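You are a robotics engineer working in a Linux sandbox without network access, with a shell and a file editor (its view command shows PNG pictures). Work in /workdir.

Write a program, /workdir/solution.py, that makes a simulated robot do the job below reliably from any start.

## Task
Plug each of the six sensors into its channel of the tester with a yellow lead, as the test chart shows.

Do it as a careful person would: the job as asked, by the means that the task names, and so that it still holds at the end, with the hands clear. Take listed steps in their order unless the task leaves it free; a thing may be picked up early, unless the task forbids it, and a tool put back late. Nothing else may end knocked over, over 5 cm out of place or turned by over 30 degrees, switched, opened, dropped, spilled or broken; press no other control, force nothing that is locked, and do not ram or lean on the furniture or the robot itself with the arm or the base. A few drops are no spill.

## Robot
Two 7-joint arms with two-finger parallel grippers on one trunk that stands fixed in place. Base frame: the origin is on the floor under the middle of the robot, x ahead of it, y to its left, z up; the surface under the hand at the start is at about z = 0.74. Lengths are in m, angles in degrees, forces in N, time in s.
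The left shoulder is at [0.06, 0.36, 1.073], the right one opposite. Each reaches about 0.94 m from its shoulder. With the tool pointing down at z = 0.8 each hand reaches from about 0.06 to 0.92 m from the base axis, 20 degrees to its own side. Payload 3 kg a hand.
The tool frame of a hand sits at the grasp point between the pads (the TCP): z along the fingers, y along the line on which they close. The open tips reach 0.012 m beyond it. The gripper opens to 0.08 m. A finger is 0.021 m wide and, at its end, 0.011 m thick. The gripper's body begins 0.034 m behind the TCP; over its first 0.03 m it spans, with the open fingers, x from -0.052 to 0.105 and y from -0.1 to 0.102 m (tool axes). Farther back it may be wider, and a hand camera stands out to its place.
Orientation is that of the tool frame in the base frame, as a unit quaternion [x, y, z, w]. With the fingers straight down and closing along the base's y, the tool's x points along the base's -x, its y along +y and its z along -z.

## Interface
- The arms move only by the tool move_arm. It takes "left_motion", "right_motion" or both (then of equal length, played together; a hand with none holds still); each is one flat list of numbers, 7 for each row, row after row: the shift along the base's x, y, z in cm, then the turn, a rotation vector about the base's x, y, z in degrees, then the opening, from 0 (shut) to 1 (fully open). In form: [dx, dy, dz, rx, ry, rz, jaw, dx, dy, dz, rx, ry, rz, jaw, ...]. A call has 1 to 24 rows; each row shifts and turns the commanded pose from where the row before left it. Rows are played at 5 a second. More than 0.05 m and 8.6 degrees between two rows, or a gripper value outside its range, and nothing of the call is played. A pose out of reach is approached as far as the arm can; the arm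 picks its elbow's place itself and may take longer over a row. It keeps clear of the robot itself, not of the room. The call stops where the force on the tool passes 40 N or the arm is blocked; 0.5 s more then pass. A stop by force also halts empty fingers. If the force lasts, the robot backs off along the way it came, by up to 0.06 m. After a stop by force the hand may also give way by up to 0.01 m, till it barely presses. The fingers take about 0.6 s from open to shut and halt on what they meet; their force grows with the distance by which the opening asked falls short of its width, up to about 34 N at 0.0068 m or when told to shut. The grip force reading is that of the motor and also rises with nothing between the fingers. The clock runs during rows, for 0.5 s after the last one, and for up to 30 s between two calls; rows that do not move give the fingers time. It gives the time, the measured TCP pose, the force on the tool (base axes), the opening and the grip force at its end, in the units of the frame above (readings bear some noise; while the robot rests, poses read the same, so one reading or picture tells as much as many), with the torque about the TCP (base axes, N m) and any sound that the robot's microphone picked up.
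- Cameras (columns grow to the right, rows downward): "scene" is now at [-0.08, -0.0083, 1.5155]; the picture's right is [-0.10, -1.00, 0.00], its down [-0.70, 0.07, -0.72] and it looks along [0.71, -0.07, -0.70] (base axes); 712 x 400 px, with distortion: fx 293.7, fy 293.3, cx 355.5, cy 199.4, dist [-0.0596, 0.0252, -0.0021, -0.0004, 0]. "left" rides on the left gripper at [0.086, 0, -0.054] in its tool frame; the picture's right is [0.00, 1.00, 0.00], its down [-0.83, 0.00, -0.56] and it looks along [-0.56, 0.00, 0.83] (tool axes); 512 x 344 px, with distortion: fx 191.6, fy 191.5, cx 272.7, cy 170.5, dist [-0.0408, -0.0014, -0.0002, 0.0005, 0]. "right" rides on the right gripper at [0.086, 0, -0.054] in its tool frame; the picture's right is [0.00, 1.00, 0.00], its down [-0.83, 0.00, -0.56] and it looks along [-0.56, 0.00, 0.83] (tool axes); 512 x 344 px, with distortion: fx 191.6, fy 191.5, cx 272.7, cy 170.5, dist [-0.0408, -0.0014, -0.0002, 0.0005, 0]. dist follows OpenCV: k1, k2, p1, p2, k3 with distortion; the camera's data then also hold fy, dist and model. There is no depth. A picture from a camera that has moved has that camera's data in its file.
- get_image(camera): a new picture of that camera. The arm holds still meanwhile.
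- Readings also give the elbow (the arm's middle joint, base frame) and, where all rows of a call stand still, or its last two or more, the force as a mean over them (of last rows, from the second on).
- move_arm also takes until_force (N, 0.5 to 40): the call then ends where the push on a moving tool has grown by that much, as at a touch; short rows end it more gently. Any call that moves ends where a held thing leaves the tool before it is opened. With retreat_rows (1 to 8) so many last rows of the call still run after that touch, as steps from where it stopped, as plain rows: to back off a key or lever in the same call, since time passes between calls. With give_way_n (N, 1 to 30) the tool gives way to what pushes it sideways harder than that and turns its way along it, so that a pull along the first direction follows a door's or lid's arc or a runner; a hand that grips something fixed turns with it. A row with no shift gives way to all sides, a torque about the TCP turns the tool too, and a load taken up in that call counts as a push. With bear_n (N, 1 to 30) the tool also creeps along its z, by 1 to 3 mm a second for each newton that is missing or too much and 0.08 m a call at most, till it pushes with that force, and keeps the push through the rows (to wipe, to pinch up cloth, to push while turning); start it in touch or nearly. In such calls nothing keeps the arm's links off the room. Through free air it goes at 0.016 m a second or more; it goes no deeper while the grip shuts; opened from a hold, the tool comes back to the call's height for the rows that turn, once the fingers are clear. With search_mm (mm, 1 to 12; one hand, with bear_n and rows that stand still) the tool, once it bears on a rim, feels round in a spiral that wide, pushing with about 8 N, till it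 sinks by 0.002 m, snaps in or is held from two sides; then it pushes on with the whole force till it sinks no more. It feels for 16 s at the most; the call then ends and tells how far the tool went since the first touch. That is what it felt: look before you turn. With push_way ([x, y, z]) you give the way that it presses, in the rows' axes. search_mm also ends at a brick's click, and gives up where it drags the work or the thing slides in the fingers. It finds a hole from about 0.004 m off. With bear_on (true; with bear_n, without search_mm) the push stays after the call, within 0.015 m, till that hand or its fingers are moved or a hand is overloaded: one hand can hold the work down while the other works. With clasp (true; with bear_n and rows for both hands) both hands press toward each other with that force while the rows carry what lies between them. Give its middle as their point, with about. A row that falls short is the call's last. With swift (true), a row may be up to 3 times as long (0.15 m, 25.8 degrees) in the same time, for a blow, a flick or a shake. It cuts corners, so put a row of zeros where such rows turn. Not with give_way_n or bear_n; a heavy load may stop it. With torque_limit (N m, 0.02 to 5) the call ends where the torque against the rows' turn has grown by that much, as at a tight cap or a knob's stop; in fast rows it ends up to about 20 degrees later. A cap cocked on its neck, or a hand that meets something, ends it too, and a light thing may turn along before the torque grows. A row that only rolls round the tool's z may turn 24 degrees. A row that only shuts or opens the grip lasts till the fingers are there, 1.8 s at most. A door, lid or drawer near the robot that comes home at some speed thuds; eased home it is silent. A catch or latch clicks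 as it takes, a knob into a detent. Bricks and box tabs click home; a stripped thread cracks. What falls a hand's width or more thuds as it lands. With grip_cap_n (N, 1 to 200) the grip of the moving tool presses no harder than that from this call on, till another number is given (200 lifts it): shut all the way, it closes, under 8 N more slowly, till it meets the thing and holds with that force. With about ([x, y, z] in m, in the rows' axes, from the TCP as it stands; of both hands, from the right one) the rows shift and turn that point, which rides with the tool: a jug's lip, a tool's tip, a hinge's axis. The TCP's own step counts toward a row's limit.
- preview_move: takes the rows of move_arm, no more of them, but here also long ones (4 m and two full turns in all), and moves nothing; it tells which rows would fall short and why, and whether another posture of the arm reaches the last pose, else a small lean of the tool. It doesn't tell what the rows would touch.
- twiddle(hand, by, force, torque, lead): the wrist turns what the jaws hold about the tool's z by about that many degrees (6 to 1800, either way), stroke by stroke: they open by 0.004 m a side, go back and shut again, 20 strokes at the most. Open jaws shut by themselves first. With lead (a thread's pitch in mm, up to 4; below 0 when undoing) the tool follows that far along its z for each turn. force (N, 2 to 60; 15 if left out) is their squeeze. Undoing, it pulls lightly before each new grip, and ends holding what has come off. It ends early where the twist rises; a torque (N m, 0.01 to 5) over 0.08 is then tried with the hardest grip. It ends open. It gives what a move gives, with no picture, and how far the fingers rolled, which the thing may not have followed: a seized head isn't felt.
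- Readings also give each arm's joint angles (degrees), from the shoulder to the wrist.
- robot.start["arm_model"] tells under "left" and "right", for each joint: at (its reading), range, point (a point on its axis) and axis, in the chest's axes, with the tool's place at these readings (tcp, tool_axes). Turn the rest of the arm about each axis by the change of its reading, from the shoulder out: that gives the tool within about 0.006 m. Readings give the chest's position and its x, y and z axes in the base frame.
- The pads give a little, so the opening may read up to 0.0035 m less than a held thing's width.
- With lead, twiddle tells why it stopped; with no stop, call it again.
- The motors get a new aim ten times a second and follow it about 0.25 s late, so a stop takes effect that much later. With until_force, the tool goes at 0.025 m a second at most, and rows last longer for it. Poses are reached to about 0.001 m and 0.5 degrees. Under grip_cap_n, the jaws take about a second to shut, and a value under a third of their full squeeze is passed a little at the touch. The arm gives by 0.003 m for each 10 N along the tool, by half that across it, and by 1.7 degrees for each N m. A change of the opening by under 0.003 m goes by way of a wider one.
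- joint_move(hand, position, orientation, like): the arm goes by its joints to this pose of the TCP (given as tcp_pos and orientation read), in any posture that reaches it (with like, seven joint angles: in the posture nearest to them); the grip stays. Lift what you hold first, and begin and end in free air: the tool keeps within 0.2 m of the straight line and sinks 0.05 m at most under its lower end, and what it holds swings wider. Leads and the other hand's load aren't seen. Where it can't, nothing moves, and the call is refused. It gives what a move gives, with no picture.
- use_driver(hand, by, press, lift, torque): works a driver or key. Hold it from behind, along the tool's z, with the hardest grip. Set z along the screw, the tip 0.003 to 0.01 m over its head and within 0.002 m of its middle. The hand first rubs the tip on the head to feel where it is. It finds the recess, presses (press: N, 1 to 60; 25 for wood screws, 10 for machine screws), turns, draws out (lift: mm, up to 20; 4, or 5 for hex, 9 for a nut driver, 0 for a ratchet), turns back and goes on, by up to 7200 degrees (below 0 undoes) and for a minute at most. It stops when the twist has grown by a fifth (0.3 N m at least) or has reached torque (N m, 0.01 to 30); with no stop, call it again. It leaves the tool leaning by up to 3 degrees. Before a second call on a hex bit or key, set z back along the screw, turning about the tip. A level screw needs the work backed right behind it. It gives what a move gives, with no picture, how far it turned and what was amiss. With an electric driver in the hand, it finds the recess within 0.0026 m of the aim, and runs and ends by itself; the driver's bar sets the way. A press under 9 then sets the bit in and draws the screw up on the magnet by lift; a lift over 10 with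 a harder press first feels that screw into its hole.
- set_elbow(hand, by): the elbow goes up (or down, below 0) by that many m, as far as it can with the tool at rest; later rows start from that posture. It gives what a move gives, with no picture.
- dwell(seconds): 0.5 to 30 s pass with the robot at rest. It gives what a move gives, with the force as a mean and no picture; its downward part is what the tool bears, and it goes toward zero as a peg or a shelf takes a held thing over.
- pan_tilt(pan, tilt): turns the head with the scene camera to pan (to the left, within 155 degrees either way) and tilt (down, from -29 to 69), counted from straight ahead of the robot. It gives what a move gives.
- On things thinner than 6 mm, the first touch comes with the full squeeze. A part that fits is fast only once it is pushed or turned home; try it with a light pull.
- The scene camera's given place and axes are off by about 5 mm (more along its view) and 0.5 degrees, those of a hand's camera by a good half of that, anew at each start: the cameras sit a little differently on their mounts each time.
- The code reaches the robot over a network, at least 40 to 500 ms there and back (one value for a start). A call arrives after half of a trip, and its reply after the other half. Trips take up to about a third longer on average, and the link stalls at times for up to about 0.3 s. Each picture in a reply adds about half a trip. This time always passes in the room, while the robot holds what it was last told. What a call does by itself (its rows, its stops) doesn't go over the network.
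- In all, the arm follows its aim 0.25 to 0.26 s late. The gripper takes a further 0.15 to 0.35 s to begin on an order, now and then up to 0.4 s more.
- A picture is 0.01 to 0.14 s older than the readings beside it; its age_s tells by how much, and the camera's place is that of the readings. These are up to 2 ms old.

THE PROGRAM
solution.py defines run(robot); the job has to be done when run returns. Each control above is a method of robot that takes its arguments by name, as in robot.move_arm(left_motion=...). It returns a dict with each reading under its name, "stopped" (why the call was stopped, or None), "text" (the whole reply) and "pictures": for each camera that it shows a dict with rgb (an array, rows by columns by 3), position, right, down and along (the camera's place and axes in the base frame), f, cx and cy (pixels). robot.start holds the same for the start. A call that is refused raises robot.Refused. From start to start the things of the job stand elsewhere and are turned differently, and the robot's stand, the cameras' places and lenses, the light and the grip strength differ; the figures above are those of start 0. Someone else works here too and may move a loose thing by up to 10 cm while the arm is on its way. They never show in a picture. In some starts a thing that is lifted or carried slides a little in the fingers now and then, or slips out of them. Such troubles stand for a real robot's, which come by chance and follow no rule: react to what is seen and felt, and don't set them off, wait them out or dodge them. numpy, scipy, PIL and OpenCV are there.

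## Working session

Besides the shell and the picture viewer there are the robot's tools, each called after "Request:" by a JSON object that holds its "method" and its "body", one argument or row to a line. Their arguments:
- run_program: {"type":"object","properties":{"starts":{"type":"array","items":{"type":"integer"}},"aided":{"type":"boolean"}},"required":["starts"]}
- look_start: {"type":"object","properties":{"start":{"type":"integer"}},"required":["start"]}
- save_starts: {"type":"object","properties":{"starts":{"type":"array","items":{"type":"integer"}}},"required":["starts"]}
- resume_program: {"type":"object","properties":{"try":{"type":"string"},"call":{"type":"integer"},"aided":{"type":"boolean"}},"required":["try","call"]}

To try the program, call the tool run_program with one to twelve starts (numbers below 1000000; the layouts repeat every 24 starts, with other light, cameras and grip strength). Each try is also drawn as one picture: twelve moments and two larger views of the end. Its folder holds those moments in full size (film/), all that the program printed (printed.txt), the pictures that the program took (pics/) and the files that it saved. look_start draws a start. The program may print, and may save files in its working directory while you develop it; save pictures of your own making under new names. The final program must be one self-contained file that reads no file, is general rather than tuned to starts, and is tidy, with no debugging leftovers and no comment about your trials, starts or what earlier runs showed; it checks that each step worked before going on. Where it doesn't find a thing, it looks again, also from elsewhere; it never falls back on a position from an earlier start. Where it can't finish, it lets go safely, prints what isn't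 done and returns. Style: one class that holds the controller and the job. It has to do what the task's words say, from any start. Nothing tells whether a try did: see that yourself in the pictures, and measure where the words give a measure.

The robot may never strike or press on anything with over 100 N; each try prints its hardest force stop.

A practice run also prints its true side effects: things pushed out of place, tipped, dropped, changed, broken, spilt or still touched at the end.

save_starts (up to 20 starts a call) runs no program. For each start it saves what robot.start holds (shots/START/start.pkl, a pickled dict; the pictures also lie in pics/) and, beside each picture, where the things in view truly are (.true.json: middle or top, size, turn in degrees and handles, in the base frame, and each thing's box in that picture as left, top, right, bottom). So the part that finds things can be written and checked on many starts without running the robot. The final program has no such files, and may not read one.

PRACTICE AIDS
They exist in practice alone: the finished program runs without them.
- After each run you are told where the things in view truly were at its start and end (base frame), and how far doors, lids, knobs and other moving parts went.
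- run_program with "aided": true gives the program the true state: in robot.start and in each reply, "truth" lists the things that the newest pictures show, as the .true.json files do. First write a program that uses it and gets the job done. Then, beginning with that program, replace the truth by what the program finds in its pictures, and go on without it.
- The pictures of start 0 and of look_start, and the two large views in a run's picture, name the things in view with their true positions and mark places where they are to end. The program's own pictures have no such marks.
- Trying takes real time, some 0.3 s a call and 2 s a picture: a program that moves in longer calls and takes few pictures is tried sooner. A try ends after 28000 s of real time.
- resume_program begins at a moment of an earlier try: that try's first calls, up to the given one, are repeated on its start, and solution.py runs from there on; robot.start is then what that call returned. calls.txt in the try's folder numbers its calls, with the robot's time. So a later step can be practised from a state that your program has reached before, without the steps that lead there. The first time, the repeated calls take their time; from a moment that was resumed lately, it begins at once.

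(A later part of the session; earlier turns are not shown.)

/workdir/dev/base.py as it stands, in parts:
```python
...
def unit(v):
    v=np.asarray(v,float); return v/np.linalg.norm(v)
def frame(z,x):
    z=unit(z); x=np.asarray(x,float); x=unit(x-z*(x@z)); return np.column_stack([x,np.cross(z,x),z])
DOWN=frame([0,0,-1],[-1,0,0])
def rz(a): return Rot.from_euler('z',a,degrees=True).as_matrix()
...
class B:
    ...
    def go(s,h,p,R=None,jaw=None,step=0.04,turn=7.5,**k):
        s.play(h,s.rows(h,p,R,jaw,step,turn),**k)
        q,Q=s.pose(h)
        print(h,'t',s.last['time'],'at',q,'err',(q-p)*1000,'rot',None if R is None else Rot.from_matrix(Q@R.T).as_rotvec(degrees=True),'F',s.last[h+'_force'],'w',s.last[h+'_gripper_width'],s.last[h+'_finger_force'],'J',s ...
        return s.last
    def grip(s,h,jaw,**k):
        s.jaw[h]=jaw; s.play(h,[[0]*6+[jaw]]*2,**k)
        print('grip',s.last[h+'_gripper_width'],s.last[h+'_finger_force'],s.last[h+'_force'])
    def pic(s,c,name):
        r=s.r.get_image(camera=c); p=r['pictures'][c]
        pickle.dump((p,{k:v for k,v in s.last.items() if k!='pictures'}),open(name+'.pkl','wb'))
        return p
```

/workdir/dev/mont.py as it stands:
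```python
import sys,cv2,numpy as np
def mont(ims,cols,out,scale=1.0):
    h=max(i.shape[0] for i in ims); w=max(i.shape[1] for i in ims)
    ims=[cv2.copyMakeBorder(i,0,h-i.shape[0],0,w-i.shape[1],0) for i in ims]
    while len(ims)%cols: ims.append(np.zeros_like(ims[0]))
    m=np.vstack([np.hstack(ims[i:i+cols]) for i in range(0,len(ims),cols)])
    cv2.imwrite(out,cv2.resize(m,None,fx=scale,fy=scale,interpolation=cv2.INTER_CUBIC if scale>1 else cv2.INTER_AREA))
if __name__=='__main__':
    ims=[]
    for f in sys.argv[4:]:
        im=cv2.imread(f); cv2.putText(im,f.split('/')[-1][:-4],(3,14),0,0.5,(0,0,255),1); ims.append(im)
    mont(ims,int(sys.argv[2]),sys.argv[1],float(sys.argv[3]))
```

View /workdir/v/a.png

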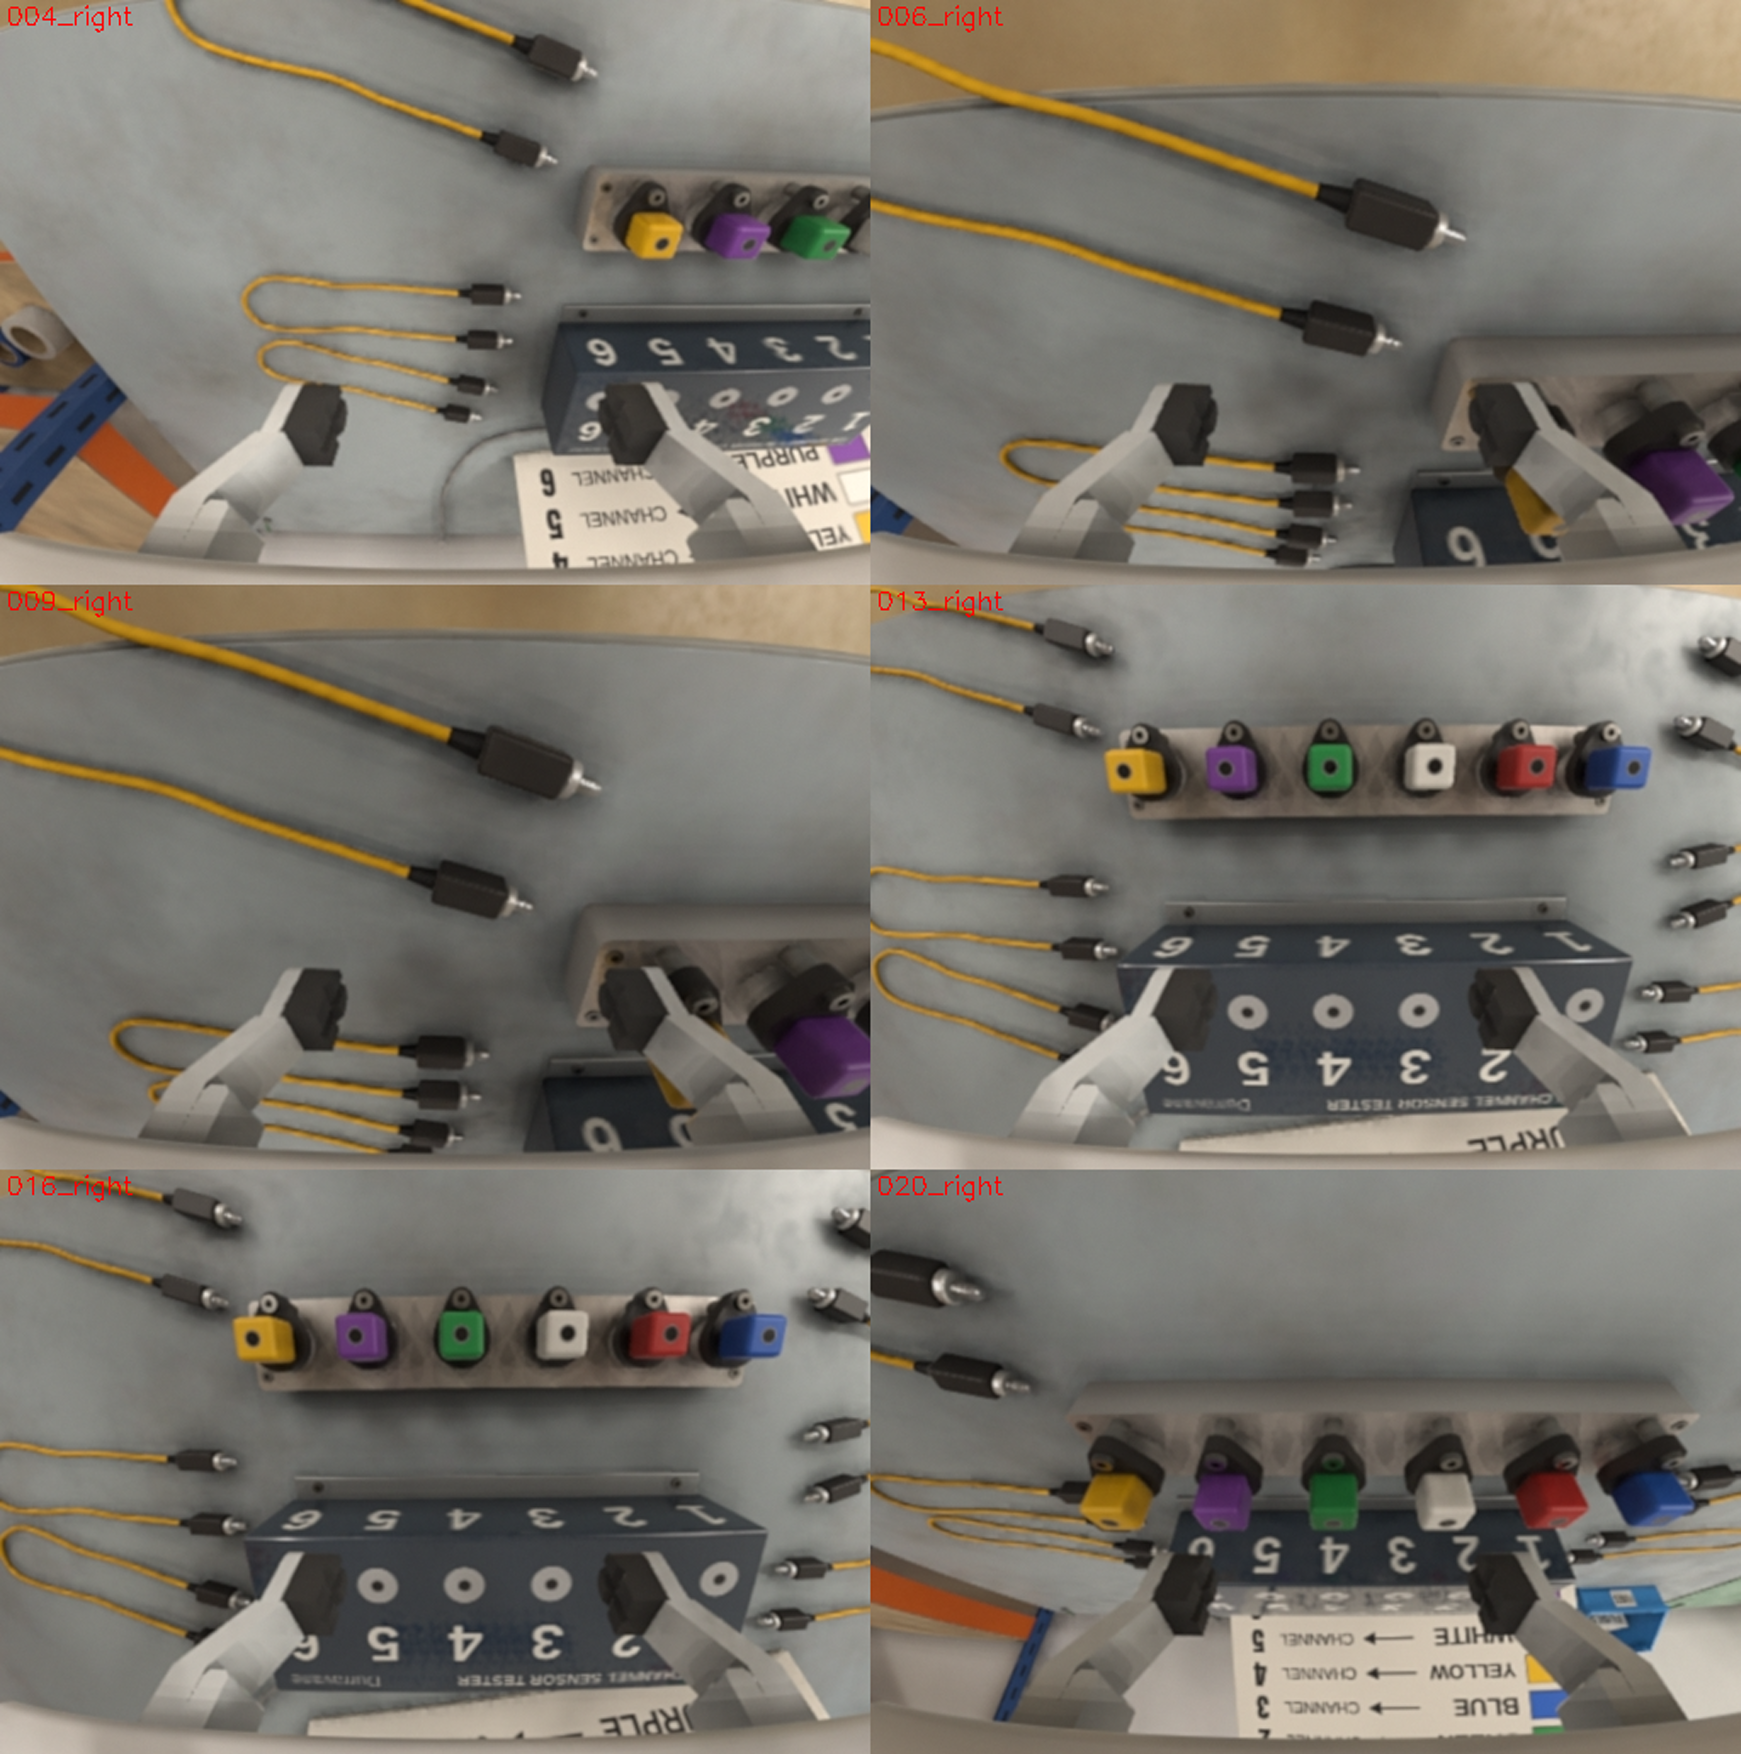

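View /workdir/runs/004_start0/film.png

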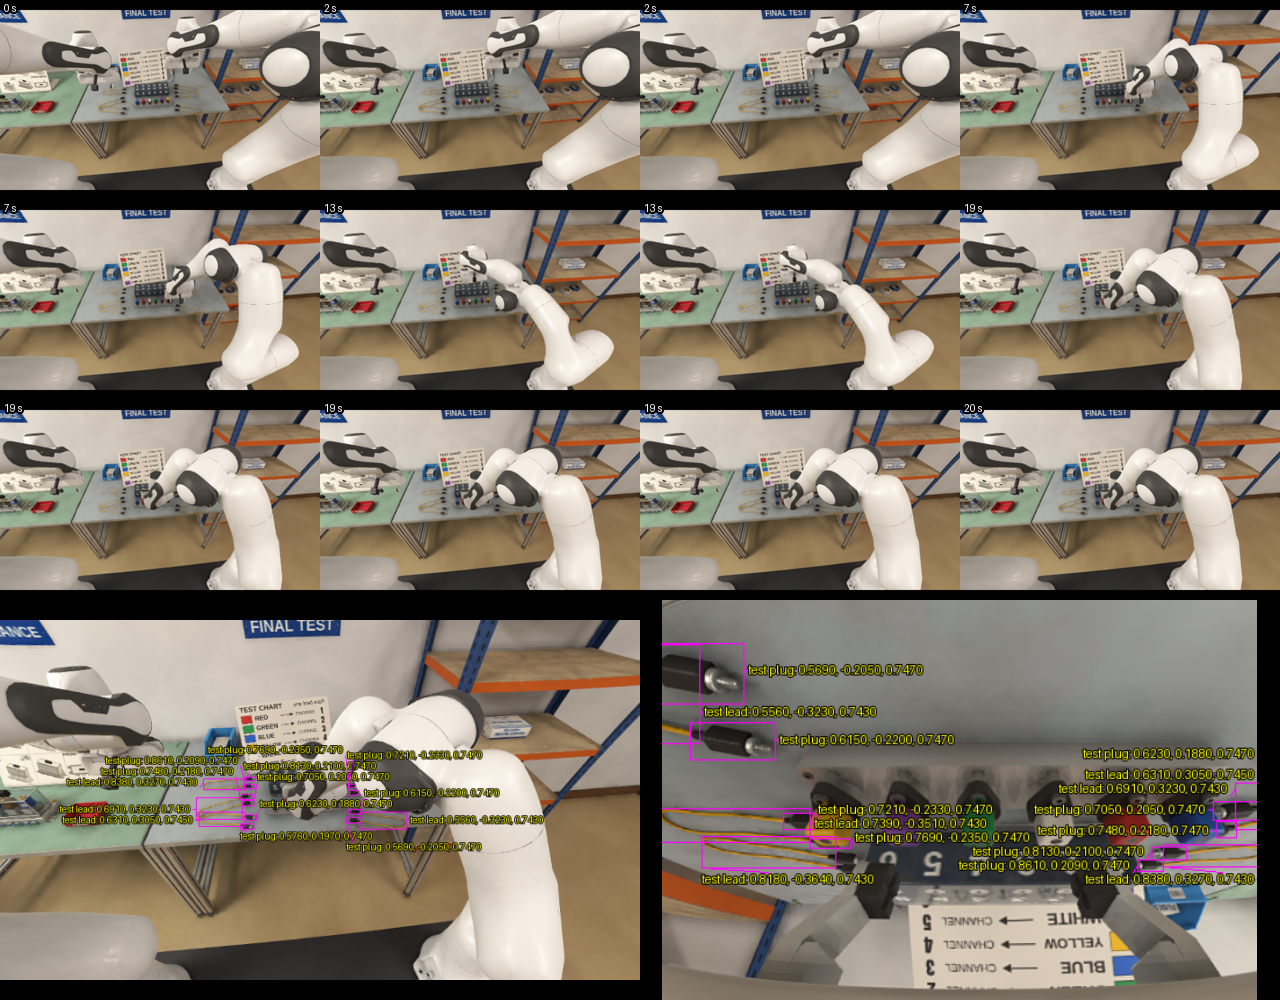

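```bash
cd /workdir; cat > dev/geo.py <<'EOF'
import numpy as np, cv2, pickle, json
np.set_printoptions(precision=4, suppress=True, linewidth=160)
def load(f):
    if f.endswith('.pkl'): return pickle.load(open(f,'rb'))[0]
    p=json.load(open(f[:-4]+'.json')); p['rgb']=cv2.imread(f)[:,:,::-1].copy(); return p
def K(p): return np.array([[p['f'],0,p['cx']],[0,p['fy'],p['cy']],[0,0,1.]])
def axes(p): return np.array([p['right'],p['down'],p['along']],float)
def rays(p,uv):
    uv=np.asarray(uv,float).reshape(-1,1,2)
    n=cv2.undistortPointsIter(uv,K(p),np.array(p['dist'],float),None,None,(3,30,1e-9)).reshape(-1,2)
    d=np.c_[n,np.ones(len(n))]@axes(p); return d/np.linalg.norm(d,axis=1)[:,None]
def proj(p,X):
    X=np.asarray(X,float); c=(X-np.array(p['position']))@axes(p).T
    x,y=c[...,0]/c[...,2],c[...,1]/c[...,2]; k1,k2,p1,p2,k3=p['dist']; r=x*x+y*y; g=1+k1*r+k2*r*r+k3*r**3
    return np.stack([p['f']*(x*g+2*p1*x*y+p2*(r+2*x*x))+p['cx'],p['fy']*(y*g+p1*(r+2*y*y)+2*p2*x*y)+p['cy']],-1)
def plane(p,uv,z):
    d=rays(p,uv); o=np.array(p['position']); return o+d*((z-o[2])/d[:,2])[:,None]
def tri(obs):
    A=np.zeros((3,3));b=np.zeros(3)
    for p,uv in obs:
        d=rays(p,uv)[0]; M=np.eye(3)-np.outer(d,d); A+=M; b+=M@np.array(p['position'])
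    X=np.linalg.solve(A,b); return X,[np.round(proj(p,X)-uv,1) for p,uv in obs]
def ortho(p,x0,x1,y0,y1,z,res):
    xs=np.arange(x1,x0,-res); ys=np.arange(y1,y0,-res); X,Y=np.meshgrid(xs,ys,indexing='ij')
    uv=proj(p,np.stack([X,Y,np.full_like(X,z)],-1)).astype(np.float32)
    return cv2.remap(p['rgb'],uv[...,0],uv[...,1],cv2.INTER_CUBIC)
EOF
python3 -c "
import sys; sys.path.insert(0,'dev')
from geo import *
d='runs/004_start0/pics/'
P={n:load(d+f'{n:03d}_right.png') for n in (0,4,6,9,13,16,20)}
def m(x,y,c,r): return ((x+.5)/1.7-.5-512*c,(y+.5)/1.7-.5-344*r)
print('yellow',tri([(P[4],m(662,243,0,0)),(P[13],m(1123,771,1,1)),(P[16],m(252,1338,0,2))]))
print('purple',tri([(P[4],m(749,244,0,0)),(P[13],m(1226,768,1,1)),(P[16],m(355,1335,0,2)),(P[20],m(1217,1523,1,2))]))
print('green',tri([(P[4],m(829,245,0,0)),(P[13],m(1330,767,1,1)),(P[16],m(461,1333,0,2)),(P[20],m(1333,1524,1,2))]))
print('c4',tri([(P[4],m(724,399,0,0)),(P[13],m(1333,1011,1,1)),(P[16],m(464,1585,0,2))]))
print('c3',tri([(P[4],m(782,396,0,0)),(P[13],m(1419,1010,1,1)),(P[16],m(551,1584,0,2))]))
z=0.81
print(plane(P[13],[m(1123,771,1,1),m(1226,768,1,1),m(1330,767,1,1),m(1435,766,1,1),m(1537,766,1,1),m(1633,768,1,1)],z))
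a=ortho(P[6],0.545,0.595,-0.245,-0.165,0.747,0.0001)
b=ortho(P[9],0.545,0.595,-0.245,-0.165,0.747,0.0001)
im=np.vstack([a,b])[:,:,::-1]
im=(255*(im/255.)**0.6).astype(np.uint8)
cv2.imwrite('v/a.png',im)
"
```

```text
yellow (array([ 0.6463, -0.1486,  0.8045]), [array([-0.8,  1.2]), array([ 0.4, -0.9]), array([ 0.1, -0.6])])
purple (array([ 0.6461, -0.1005,  0.8034]), [array([-1.6,  0.3]), array([-0.2, -0.8]), array([ 0.3, -0.6]), array([0.9, 1. ])])
green (array([ 0.6463, -0.052 ,  0.8033]), [array([-1.2,  0.5]), array([ 0.1, -0.9]), array([ 0.3, -0.2]), array([0.3, 0.4])])
c4 (array([ 0.7772, -0.052 ,  0.8035]), [array([-0.2,  0.5]), array([ 0.1, -0.2]), array([ 0.1, -0.5])])
c3 (array([ 0.7774, -0.0033,  0.803 ]), [array([-0.4,  0.9]), array([ 0.1, -0.5]), array([ 0.2, -0.8])])
[[ 0.6474 -0.1456  0.81  ]
 [ 0.6472 -0.0983  0.81  ]
 [ 0.6475 -0.052   0.81  ]
 [ 0.6473 -0.0053  0.81  ]
 [ 0.6472  0.0412  0.81  ]
 [ 0.6474  0.0876  0.81  ]]
```

View /workdir/v/a.png

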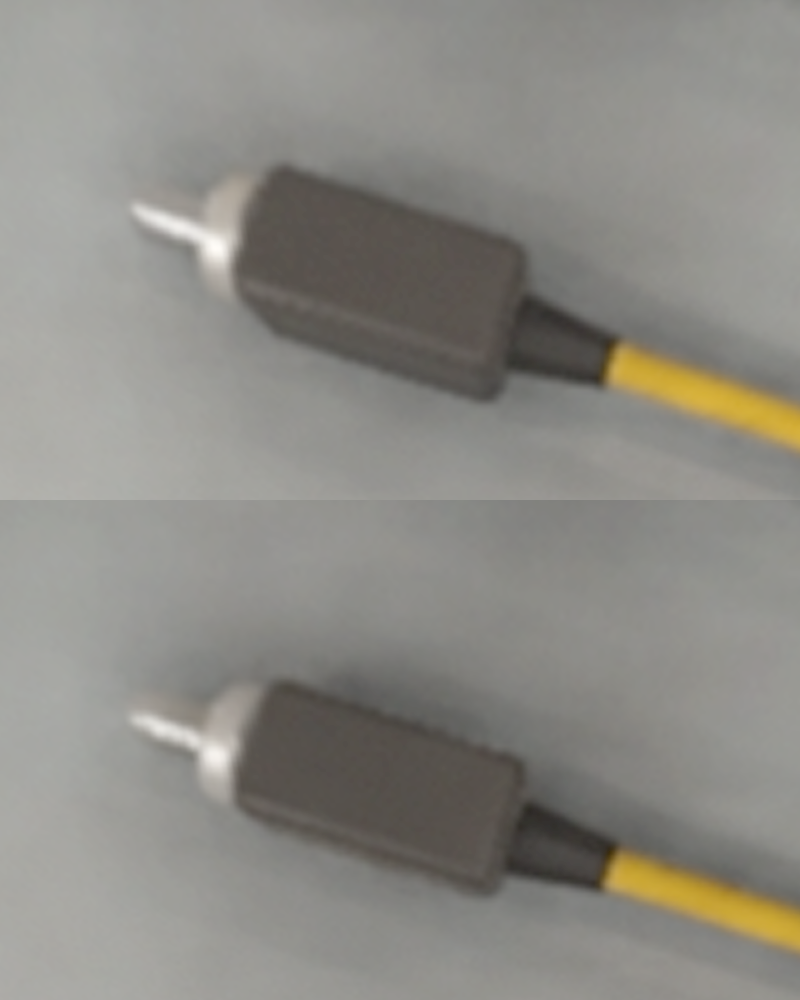

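```bash
cd /workdir; cat >> dev/base.py <<'EOF'
CAMP=np.array([0.086,0,-0.054]); CAMR=np.column_stack([[0,1,0],[-0.8268,0,-0.5625],[-0.5625,0,0.8268]])
def look(pos,target,down):
    a=unit(np.asarray(target,float)-pos); d=np.asarray(down,float); d=unit(d-a*(a@d))
    R=np.column_stack([np.cross(d,a),d,a])@CAMR.T
    return np.asarray(pos)-R@CAMP,R
EOF
cat > dev/e2.py <<'EOF'
def run(robot):
    b=B(robot)
    r=robot.preview_move(right_motion=[40,0,-30,0,0,0,1, 0,0,0,0,-40,0,1]); print({k:v for k,v in r.items()})
    r=robot.preview_move(right_motion=[10,0,-20,0,0,0,1]); print({k:v for k,v in r.items()})
    b.go('right',[0.55,-0.12,1.0],DOWN,jaw=0.25)
    p,R=look(np.array([0.52,0.2,1.05]),[0.52,-0.12,1.05],[0,0,1.])
    print(p,R)
    b.go('left',[0.5,0.35,1.05],rz(-90)@DOWN)
    b.go('left',p,R); b.pic('left','side'); b.pic('right','own')
    b.go('right',[0.52,-0.12,1.0],rz(-90)@DOWN); b.pic('left','front')
    b.go('right',[0.52,-0.12,1.0],rz(90)@DOWN); b.pic('left','back')
    b.go('right',[0.52,-0.12,1.0],rz(0)@DOWN)
    b.go('right',[0.52,-0.12,1.0],rz(-90)@DOWN)
    b.go('right',[0.52,-0.12,1.0],rz(-170)@DOWN); b.pic('left','side2')
EOF
cat dev/base.py dev/e2.py > solution.py
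```

```text
(no output)
```

Request:
{"method": "run_program", "body": {
  "starts": [0]
}}

```text
start 0: the program ran to its end; ended at 27 s after 15 calls; force stops 0; side effects: none; picture: runs/005_start0/film.png
truly, at the start (base frame, m): test lead middle [0.631, 0.305, 0.745]; test plug middle [0.576, 0.197, 0.747], turned -12.0 degrees; test plug middle [0.623, 0.188, 0.747], turned 3.0 degrees; test lead middle [0.691, 0.323, 0.743]; test plug middle [0.705, 0.205, 0.747], turned 115.0 degrees; test plug middle [0.748, 0.218, 0.747], turned 81.0 degrees; test lead middle [0.838, 0.327, 0.743]; test plug middle [0.813, 0.21, 0.747], turned 96.0 degrees; test plug middle [0.861, 0.209, 0.747], turned 76.0 degrees; test lead middle [0.556, -0.323, 0.743]; test plug middle [0.569, -0.205, 0.747], turned -56.0 degrees; test plug middle [0.615, -0.22, 0.747], turned -95.0 degrees; test lead middle [0.739, -0.351, 0.743]; test plug middle [0.721, -0.233, 0.747], turned -87.0 degrees; test plug middle [0.769, -0.235, 0.747], turned -106.0 degrees; test lead middle [0.818, -0.364, 0.743]
truly, at the end (base frame, m): test lead middle [0.631, 0.305, 0.745]; test plug middle [0.576, 0.197, 0.747], turned -12.0 degrees; test plug middle [0.623, 0.188, 0.747], turned 3.0 degrees; test lead middle [0.691, 0.323, 0.743]; test plug middle [0.705, 0.205, 0.747], turned 115.0 degrees; test plug middle [0.748, 0.218, 0.747], turned 81.0 degrees; test lead middle [0.838, 0.327, 0.743]; test plug middle [0.813, 0.21, 0.747], turned 96.0 degrees; test plug middle [0.861, 0.209, 0.747], turned 76.0 degrees; test lead middle [0.556, -0.323, 0.743]; test plug middle [0.569, -0.205, 0.747], turned -56.0 degrees; test plug middle [0.615, -0.22, 0.747],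 turned -95.0 degrees; test lead middle [0.739, -0.351, 0.743]; test plug middle [0.721, -0.233, 0.747], turned -87.0 degrees; test plug middle [0.769, -0.235, 0.747], turned -106.0 degrees; test lead middle [0.818, -0.364, 0.743]
{'stopped': None, 'text': 'right hand would fall short: row 1, 2 (row 1: the arm is stretched; short by 0.146 m and 0.0 degrees; no clear posture reaches the last pose from here)', 'right hand would fall short': 'row 1, 2 (row 1: the arm is stretched; short by 0.146 m and 0.0 degrees; no clear posture reaches the last pose from here)', 'pictures': {}}
{'stopped': None, 'text': 'every row is in reach', 'every row is in reach': '', 'pictures': {}}
right t 1.7 at [ 0.5508 -0.1215  1.0006] err [ 0.8 -1.5  0.6] rot [-0.2292  0.1146 -0.3438] F [-0.4, 0.5, 0.0] w 0.0197 0.0 J [17.0, 4.4, 9.1, 124.1, -1.1, 51.7, 27.0]
[0.52   0.107  1.0907] [[ 0.      1.      0.    ]
 [ 0.5625  0.     -0.8268]
 [-0.8268  0.     -0.5625]]
left t 4.9 at [0.5001 0.3495 1.0497] err [ 0.1 -0.5 -0.3] rot [-0.1621 -0.     -0.1621] F [-0.1, 0.6, -0.6] w 0.0799 0.0 J [11.3, -17.3, -9.6, 140.4, -3.3, 56.7, -86.1]
left t 7.3 at [0.5198 0.106  1.0927] err [-0.2    -0.9778  1.9702] rot [0.4656 0.0758 0.1433] F [-0.5, 0.3, -1.4] w 0.0799 0.0 J [30.6, -9.1, -14.5, 134.6, 65.4, 57.4, -113.6]
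right t 11.0 at [ 0.5187 -0.1171  1.0001] err [-1.3  2.9  0.1] rot [-0.2431 -0.081  -0.1621] F [-0.2, -0.6, -0.3] w 0.0197 0.1 J [19.3, 0.1, 8.6, 129.7, -0.3, 50.3, 118.3]
right t 15.6 at [ 0.5204 -0.1204  1.0001] err [ 0.4 -0.4  0.1] rot [ -0.3041   0.1014 129.7701] F [-0.1, -0.1, -1.2] w 0.0197 0.1 J [-79.8, -98.7, 68.9, 122.5, 85.8, 112.2, 118.6]
right t 20.4 at [ 0.5193 -0.1194  1.0003] err [-0.7  0.6  0.3] rot [-0.4584  0.2292  0.2292] F [-0.3, -0.4, 0.6] w 0.0197 0.0 J [-72.1, -72.6, 78.9, 123.4, 68.9, 89.4, -17.3]
right t 23.7 at [ 0.5218 -0.1192  1.0008] err [1.8 0.8 0.8] rot [-0.2431 -0.081  -0.4862] F [-0.4, -1.1, -0.2] w 0.0197 0.0 J [-74.5, -81.2, 76.0, 122.7, 74.7, 96.6, 71.4]
right t 26.1 at [ 0.5195 -0.1213  0.9998] err [-0.5 -1.3 -0.2] rot [-0.1154 -0.0101 29.2614] F [0.5, -0.8, 0.4] w 0.0197 0.1 J [-79.7, -98.5, 69.0, 122.7, 85.6, 112.2, 119.0]
```

```bash
cd /workdir; python3 -c "
import sys; sys.path.insert(0,'dev')
from geo import *
from mont import mont
from scipy.spatial.transform import Rotation as Rot
ims=[]
for n,ax in (('side',0),('front',1)):
    p,l=pickle.load(open(f'runs/005_start0/{n}.pkl','rb'))
    T=np.array(l['right_tcp_pos']);R=Rot.from_quat(l['right_orientation']).as_matrix()
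    res=0.0004
    a=np.arange(-0.16,0.16,res); z=np.arange(-0.3,0.03,res)
    Z,A=np.meshgrid(z,a,indexing='ij'); X=np.zeros(Z.shape+(3,)); X[...,2]=Z; X[...,ax]=A
    uv=proj(p,X@R.T+T).astype(np.float32); im=cv2.remap(p['rgb'][:,:,::-1].copy(),uv[...,0],uv[...,1],cv2.INTER_CUBIC)
    for v in np.arange(-0.16,0.16,0.02):
        c=int((v+0.16)/res); cv2.line(im,(c,0),(c,15),(0,0,255)); cv2.putText(im,f'{v*100:.0f}',(c,28),0,0.45,(0,0,255))
        for w in np.arange(-0.3,0.03,0.02): cv2.circle(im,(c,int((w+0.3)/res)),1,(0,0,255),-1)
    for w in np.arange(-0.3,0.03,0.02): cv2.putText(im,f'{w*100:.0f}',(0,int((w+0.3)/res)),0,0.45,(0,0,255))
    ims.append(im); print((np.array(p['position'])-T)@R)
mont(ims,2,'v/a.png')
"
```

```text
[ 0.0326  0.3209 -0.053 ]
[ 0.316   0.0003 -0.054 ]
```

View /workdir/v/a.png

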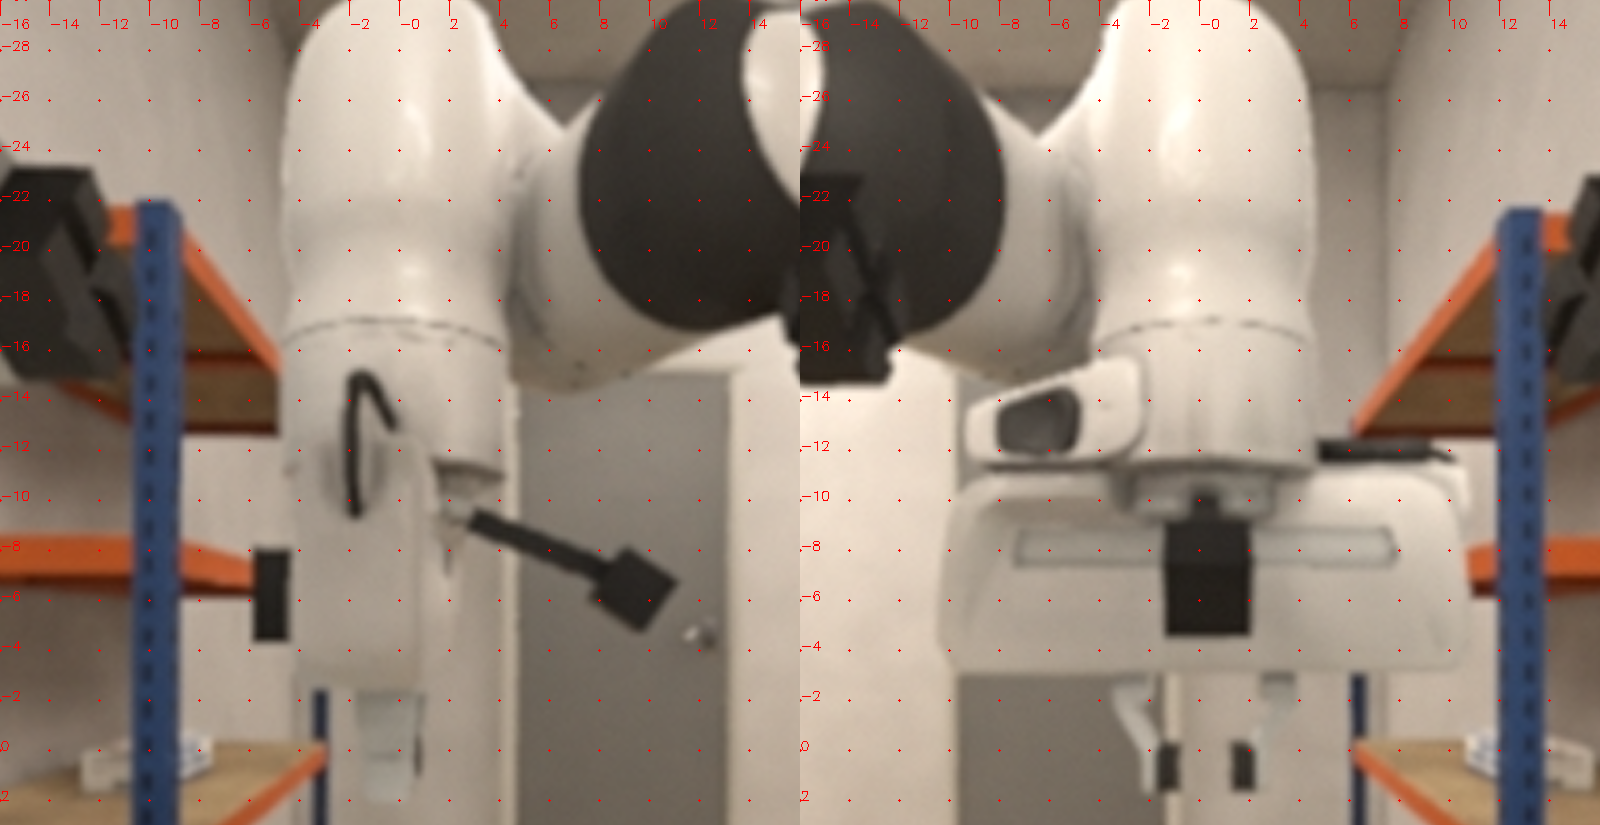

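```bash
cd /workdir; cat > dev/e3.py <<'EOF'
Z=np.array([0,0,1.])
def run(robot):
    b=B(robot); h='right'
    c=np.array([0.615,-0.22,0.7465]); p=unit([0.31,0.95,0]); t=np.radians(30)
    R=frame(-Z*np.cos(t)+p*np.sin(t),-p)
    T=c+Z*0.0105-p*0.003
    pl,Rl=look(np.array([0.55,0.14,0.97]),[0.66,-0.15,0.82],[0,0,1.])
    b.go('left',[0.5,0.3,1.05],rz(-70)@DOWN)
    b.go('left',pl,Rl)
    b.go(h,T+Z*0.15,R,jaw=0.45)
    b.go(h,T+Z*0.03,R); b.pic(h,'p0')
    b.go(h,T,R,step=0.01); b.pic(h,'p1')
    b.grip(h,0); b.pic(h,'p2'); b.pic('left','l2')
    b.go(h,T+Z*0.14,R); b.pic(h,'p3'); b.pic('left','l3')
    off=R.T@(c+p*0.025-T)
    hd=np.array([1.,0.3,0]); hd=unit(hd)
    Ri=frame(-Z*np.sin(t)+hd*np.cos(t),Z)
    S=np.array([0.6463,-0.1486,0.8035])
    Ti=S-Ri@off
    b.go(h,Ti+Z*0.06,Ri); b.pic(h,'p4'); b.pic('left','l4')
    b.go(h,Ti+Z*0.005,Ri); b.pic(h,'p5'); b.pic('left','l5')
    r=b.go(h,Ti-Z*0.014,Ri,step=0.002,until_force=10); print(r['text'].split('\n')[0:3]); b.pic('left','l6')
    print([k for k in r if 'sound' in k])
EOF
cat dev/base.py dev/e3.py > solution.py
```

```text
(no output)
```

Request:
{"method": "run_program", "body": {
  "starts": [0]
}}

```text
start 0: the program ran to its end; ended at 28 s after 21 calls; force stops 0; side effects: tw lead b is still touched; picture: runs/006_start0/film.png
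truly, at the start (base frame, m): test lead middle [0.631, 0.305, 0.745]; test plug middle [0.576, 0.197, 0.747], turned -12.0 degrees; test plug middle [0.623, 0.188, 0.747], turned 3.0 degrees; test lead middle [0.691, 0.323, 0.743]; test plug middle [0.705, 0.205, 0.747], turned 115.0 degrees; test plug middle [0.748, 0.218, 0.747], turned 81.0 degrees; test lead middle [0.838, 0.327, 0.743]; test plug middle [0.813, 0.21, 0.747], turned 96.0 degrees; test plug middle [0.861, 0.209, 0.747], turned 76.0 degrees; test lead middle [0.556, -0.323, 0.743]; test plug middle [0.569, -0.205, 0.747], turned -56.0 degrees; test plug middle [0.615, -0.22, 0.747], turned -95.0 degrees; test lead middle [0.739, -0.351, 0.743]; test plug middle [0.721, -0.233, 0.747], turned -87.0 degrees; test plug middle [0.769, -0.235, 0.747], turned -106.0 degrees; test lead middle [0.818, -0.364, 0.743]
truly, at the end (base frame, m): test lead middle [0.631, 0.305, 0.745]; test plug middle [0.576, 0.197, 0.747], turned -12.0 degrees; test plug middle [0.623, 0.188, 0.747], turned 3.0 degrees; test lead middle [0.691, 0.323, 0.743]; test plug middle [0.705, 0.205, 0.747], turned 115.0 degrees; test plug middle [0.748, 0.218, 0.747], turned 81.0 degrees; test lead middle [0.838, 0.327, 0.743]; test plug middle [0.813, 0.21, 0.747], turned 96.0 degrees; test plug middle [0.861, 0.209, 0.747], turned 76.0 degrees; test lead middle [0.696, -0.202, 0.818]; test plug middle [0.573, -0.196, 0.748], turned 78.0 degrees; test plug middle [0.646, -0.149, 0.831], turned 17.0 degrees; test lead middle [0.739, -0.351, 0.743]; test plug middle [0.721, -0.233, 0.747], turned -87.0 degrees; test plug middle [0.769, -0.235, 0.747], turned -106.0 degrees; test lead middle [0.818, -0.364, 0.743]
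left t 2.7 at [0.5    0.3003 1.0497] err [ 0.   0.3 -0.3] rot [-0.2816  0.1972 -0.2094] F [0.5, 0.5, -0.2] w 0.0799 0.1 J [11.3, -16.3, -3.5, 139.6, -0.9, 56.8, -61.8]
left t 5.0 at [0.5858 0.0452 0.9672] err [-0.1889  0.0797  1.0328] rot [0.3515 0.0989 0.4761] F [-0.8, 0.2, 1.0] w 0.0799 0.0 J [23.0, 12.0, 7.4, 125.9, 43.1, 24.5, -75.7]
right t 8.0 at [ 0.6144 -0.2244  0.9078] err [ 0.3307 -1.548   0.8   ] rot [ 0.2491 -0.3296 -0.0322] F [0.9, 0.1, -0.4] w 0.0357 0.0 J [3.0, 14.8, 7.8, 128.9, 51.7, 31.6, -105.5]
right t 9.5 at [ 0.6132 -0.2214  0.787 ] err [-0.8693  1.452   0.    ] rot [-0.189   0.1731  0.2515] F [0.2, 0.3, 0.5] w 0.0357 0.0 J [0.4, 31.8, 12.6, 123.6, 62.6, 21.9, -120.1]
right t 11.3 at [ 0.6154 -0.2234  0.7568] err [ 1.3307 -0.548  -0.2   ] rot [ 0.1569  0.087  -0.2652] F [-0.6, -0.2, -0.4] w 0.0357 0.0 J [-1.2, 36.7, 14.2, 121.1, 65.6, 19.9, -124.3]
grip 0.0127 33.2 [0.7, -0.1, 0.9]
right t 15.2 at [ 0.6116 -0.2255  0.8951] err [-2.4693 -2.648  -1.9   ] rot [-0.3542  0.263   0.0253] F [-0.4, 0.2, -0.6] w 0.0127 33.7 J [1.6, 16.1, 9.4, 129.1, 51.2, 30.4, -105.6]
right t 22.7 at [ 0.638  -0.1487  0.8918] err [1.7572 2.9172 0.3   ] rot [-0.1262  0.0607 -0.162 ] F [0.5, 0.4, 0.2] w 0.0127 34.5 J [-34.7, 34.4, 52.8, 126.0, -160.3, 31.1, -42.2]
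right t 25.4 at [ 0.6358 -0.1506  0.8366] err [-0.4428  1.0172  0.1   ] rot [0.0255 0.1832 0.466 ] F [-0.3, 0.1, 0.0] w 0.0127 33.9 J [-49.7, 62.7, 63.7, 127.0, -163.7, 42.4, -67.9]
right t 28.0 at [ 0.6363 -0.1515  0.8344] err [ 0.0572  0.1172 16.9   ] rot [-0.0727  0.1688  0.4093] F [0.8, -0.3, -0.1] w 0.0127 34.0 J [-52.0, 67.0, 65.1, 127.2, -164.0, 43.4, -72.4]
['time: 28.0', 'left_tcp_pos: [0.5853, 0.0449, 0.9673]', 'left_orientation: [0.546, 0.798, -0.144, 0.212]']
[]
```

```bash
cd /workdir; cat > dev/mp.py <<'EOF'
import sys,pickle,cv2
sys.path.insert(0,'dev')
from mont import mont
import glob
d=glob.glob('runs/%s*'%sys.argv[1])[0]
ims=[]
for n in sys.argv[4:]:
    im=pickle.load(open(f'{d}/{n}.pkl','rb'))[0]['rgb'][:,:,::-1].copy(); cv2.putText(im,n,(3,14),0,0.5,(0,0,255),1); ims.append(im)
mont(ims,int(sys.argv[2]),'v/a.png',float(sys.argv[3]))
EOF
python3 dev/mp.py 006 3 1.2 p0 p1 p2 p3 p4 p5 l3 l4 l6
```

```text
(no output)
```

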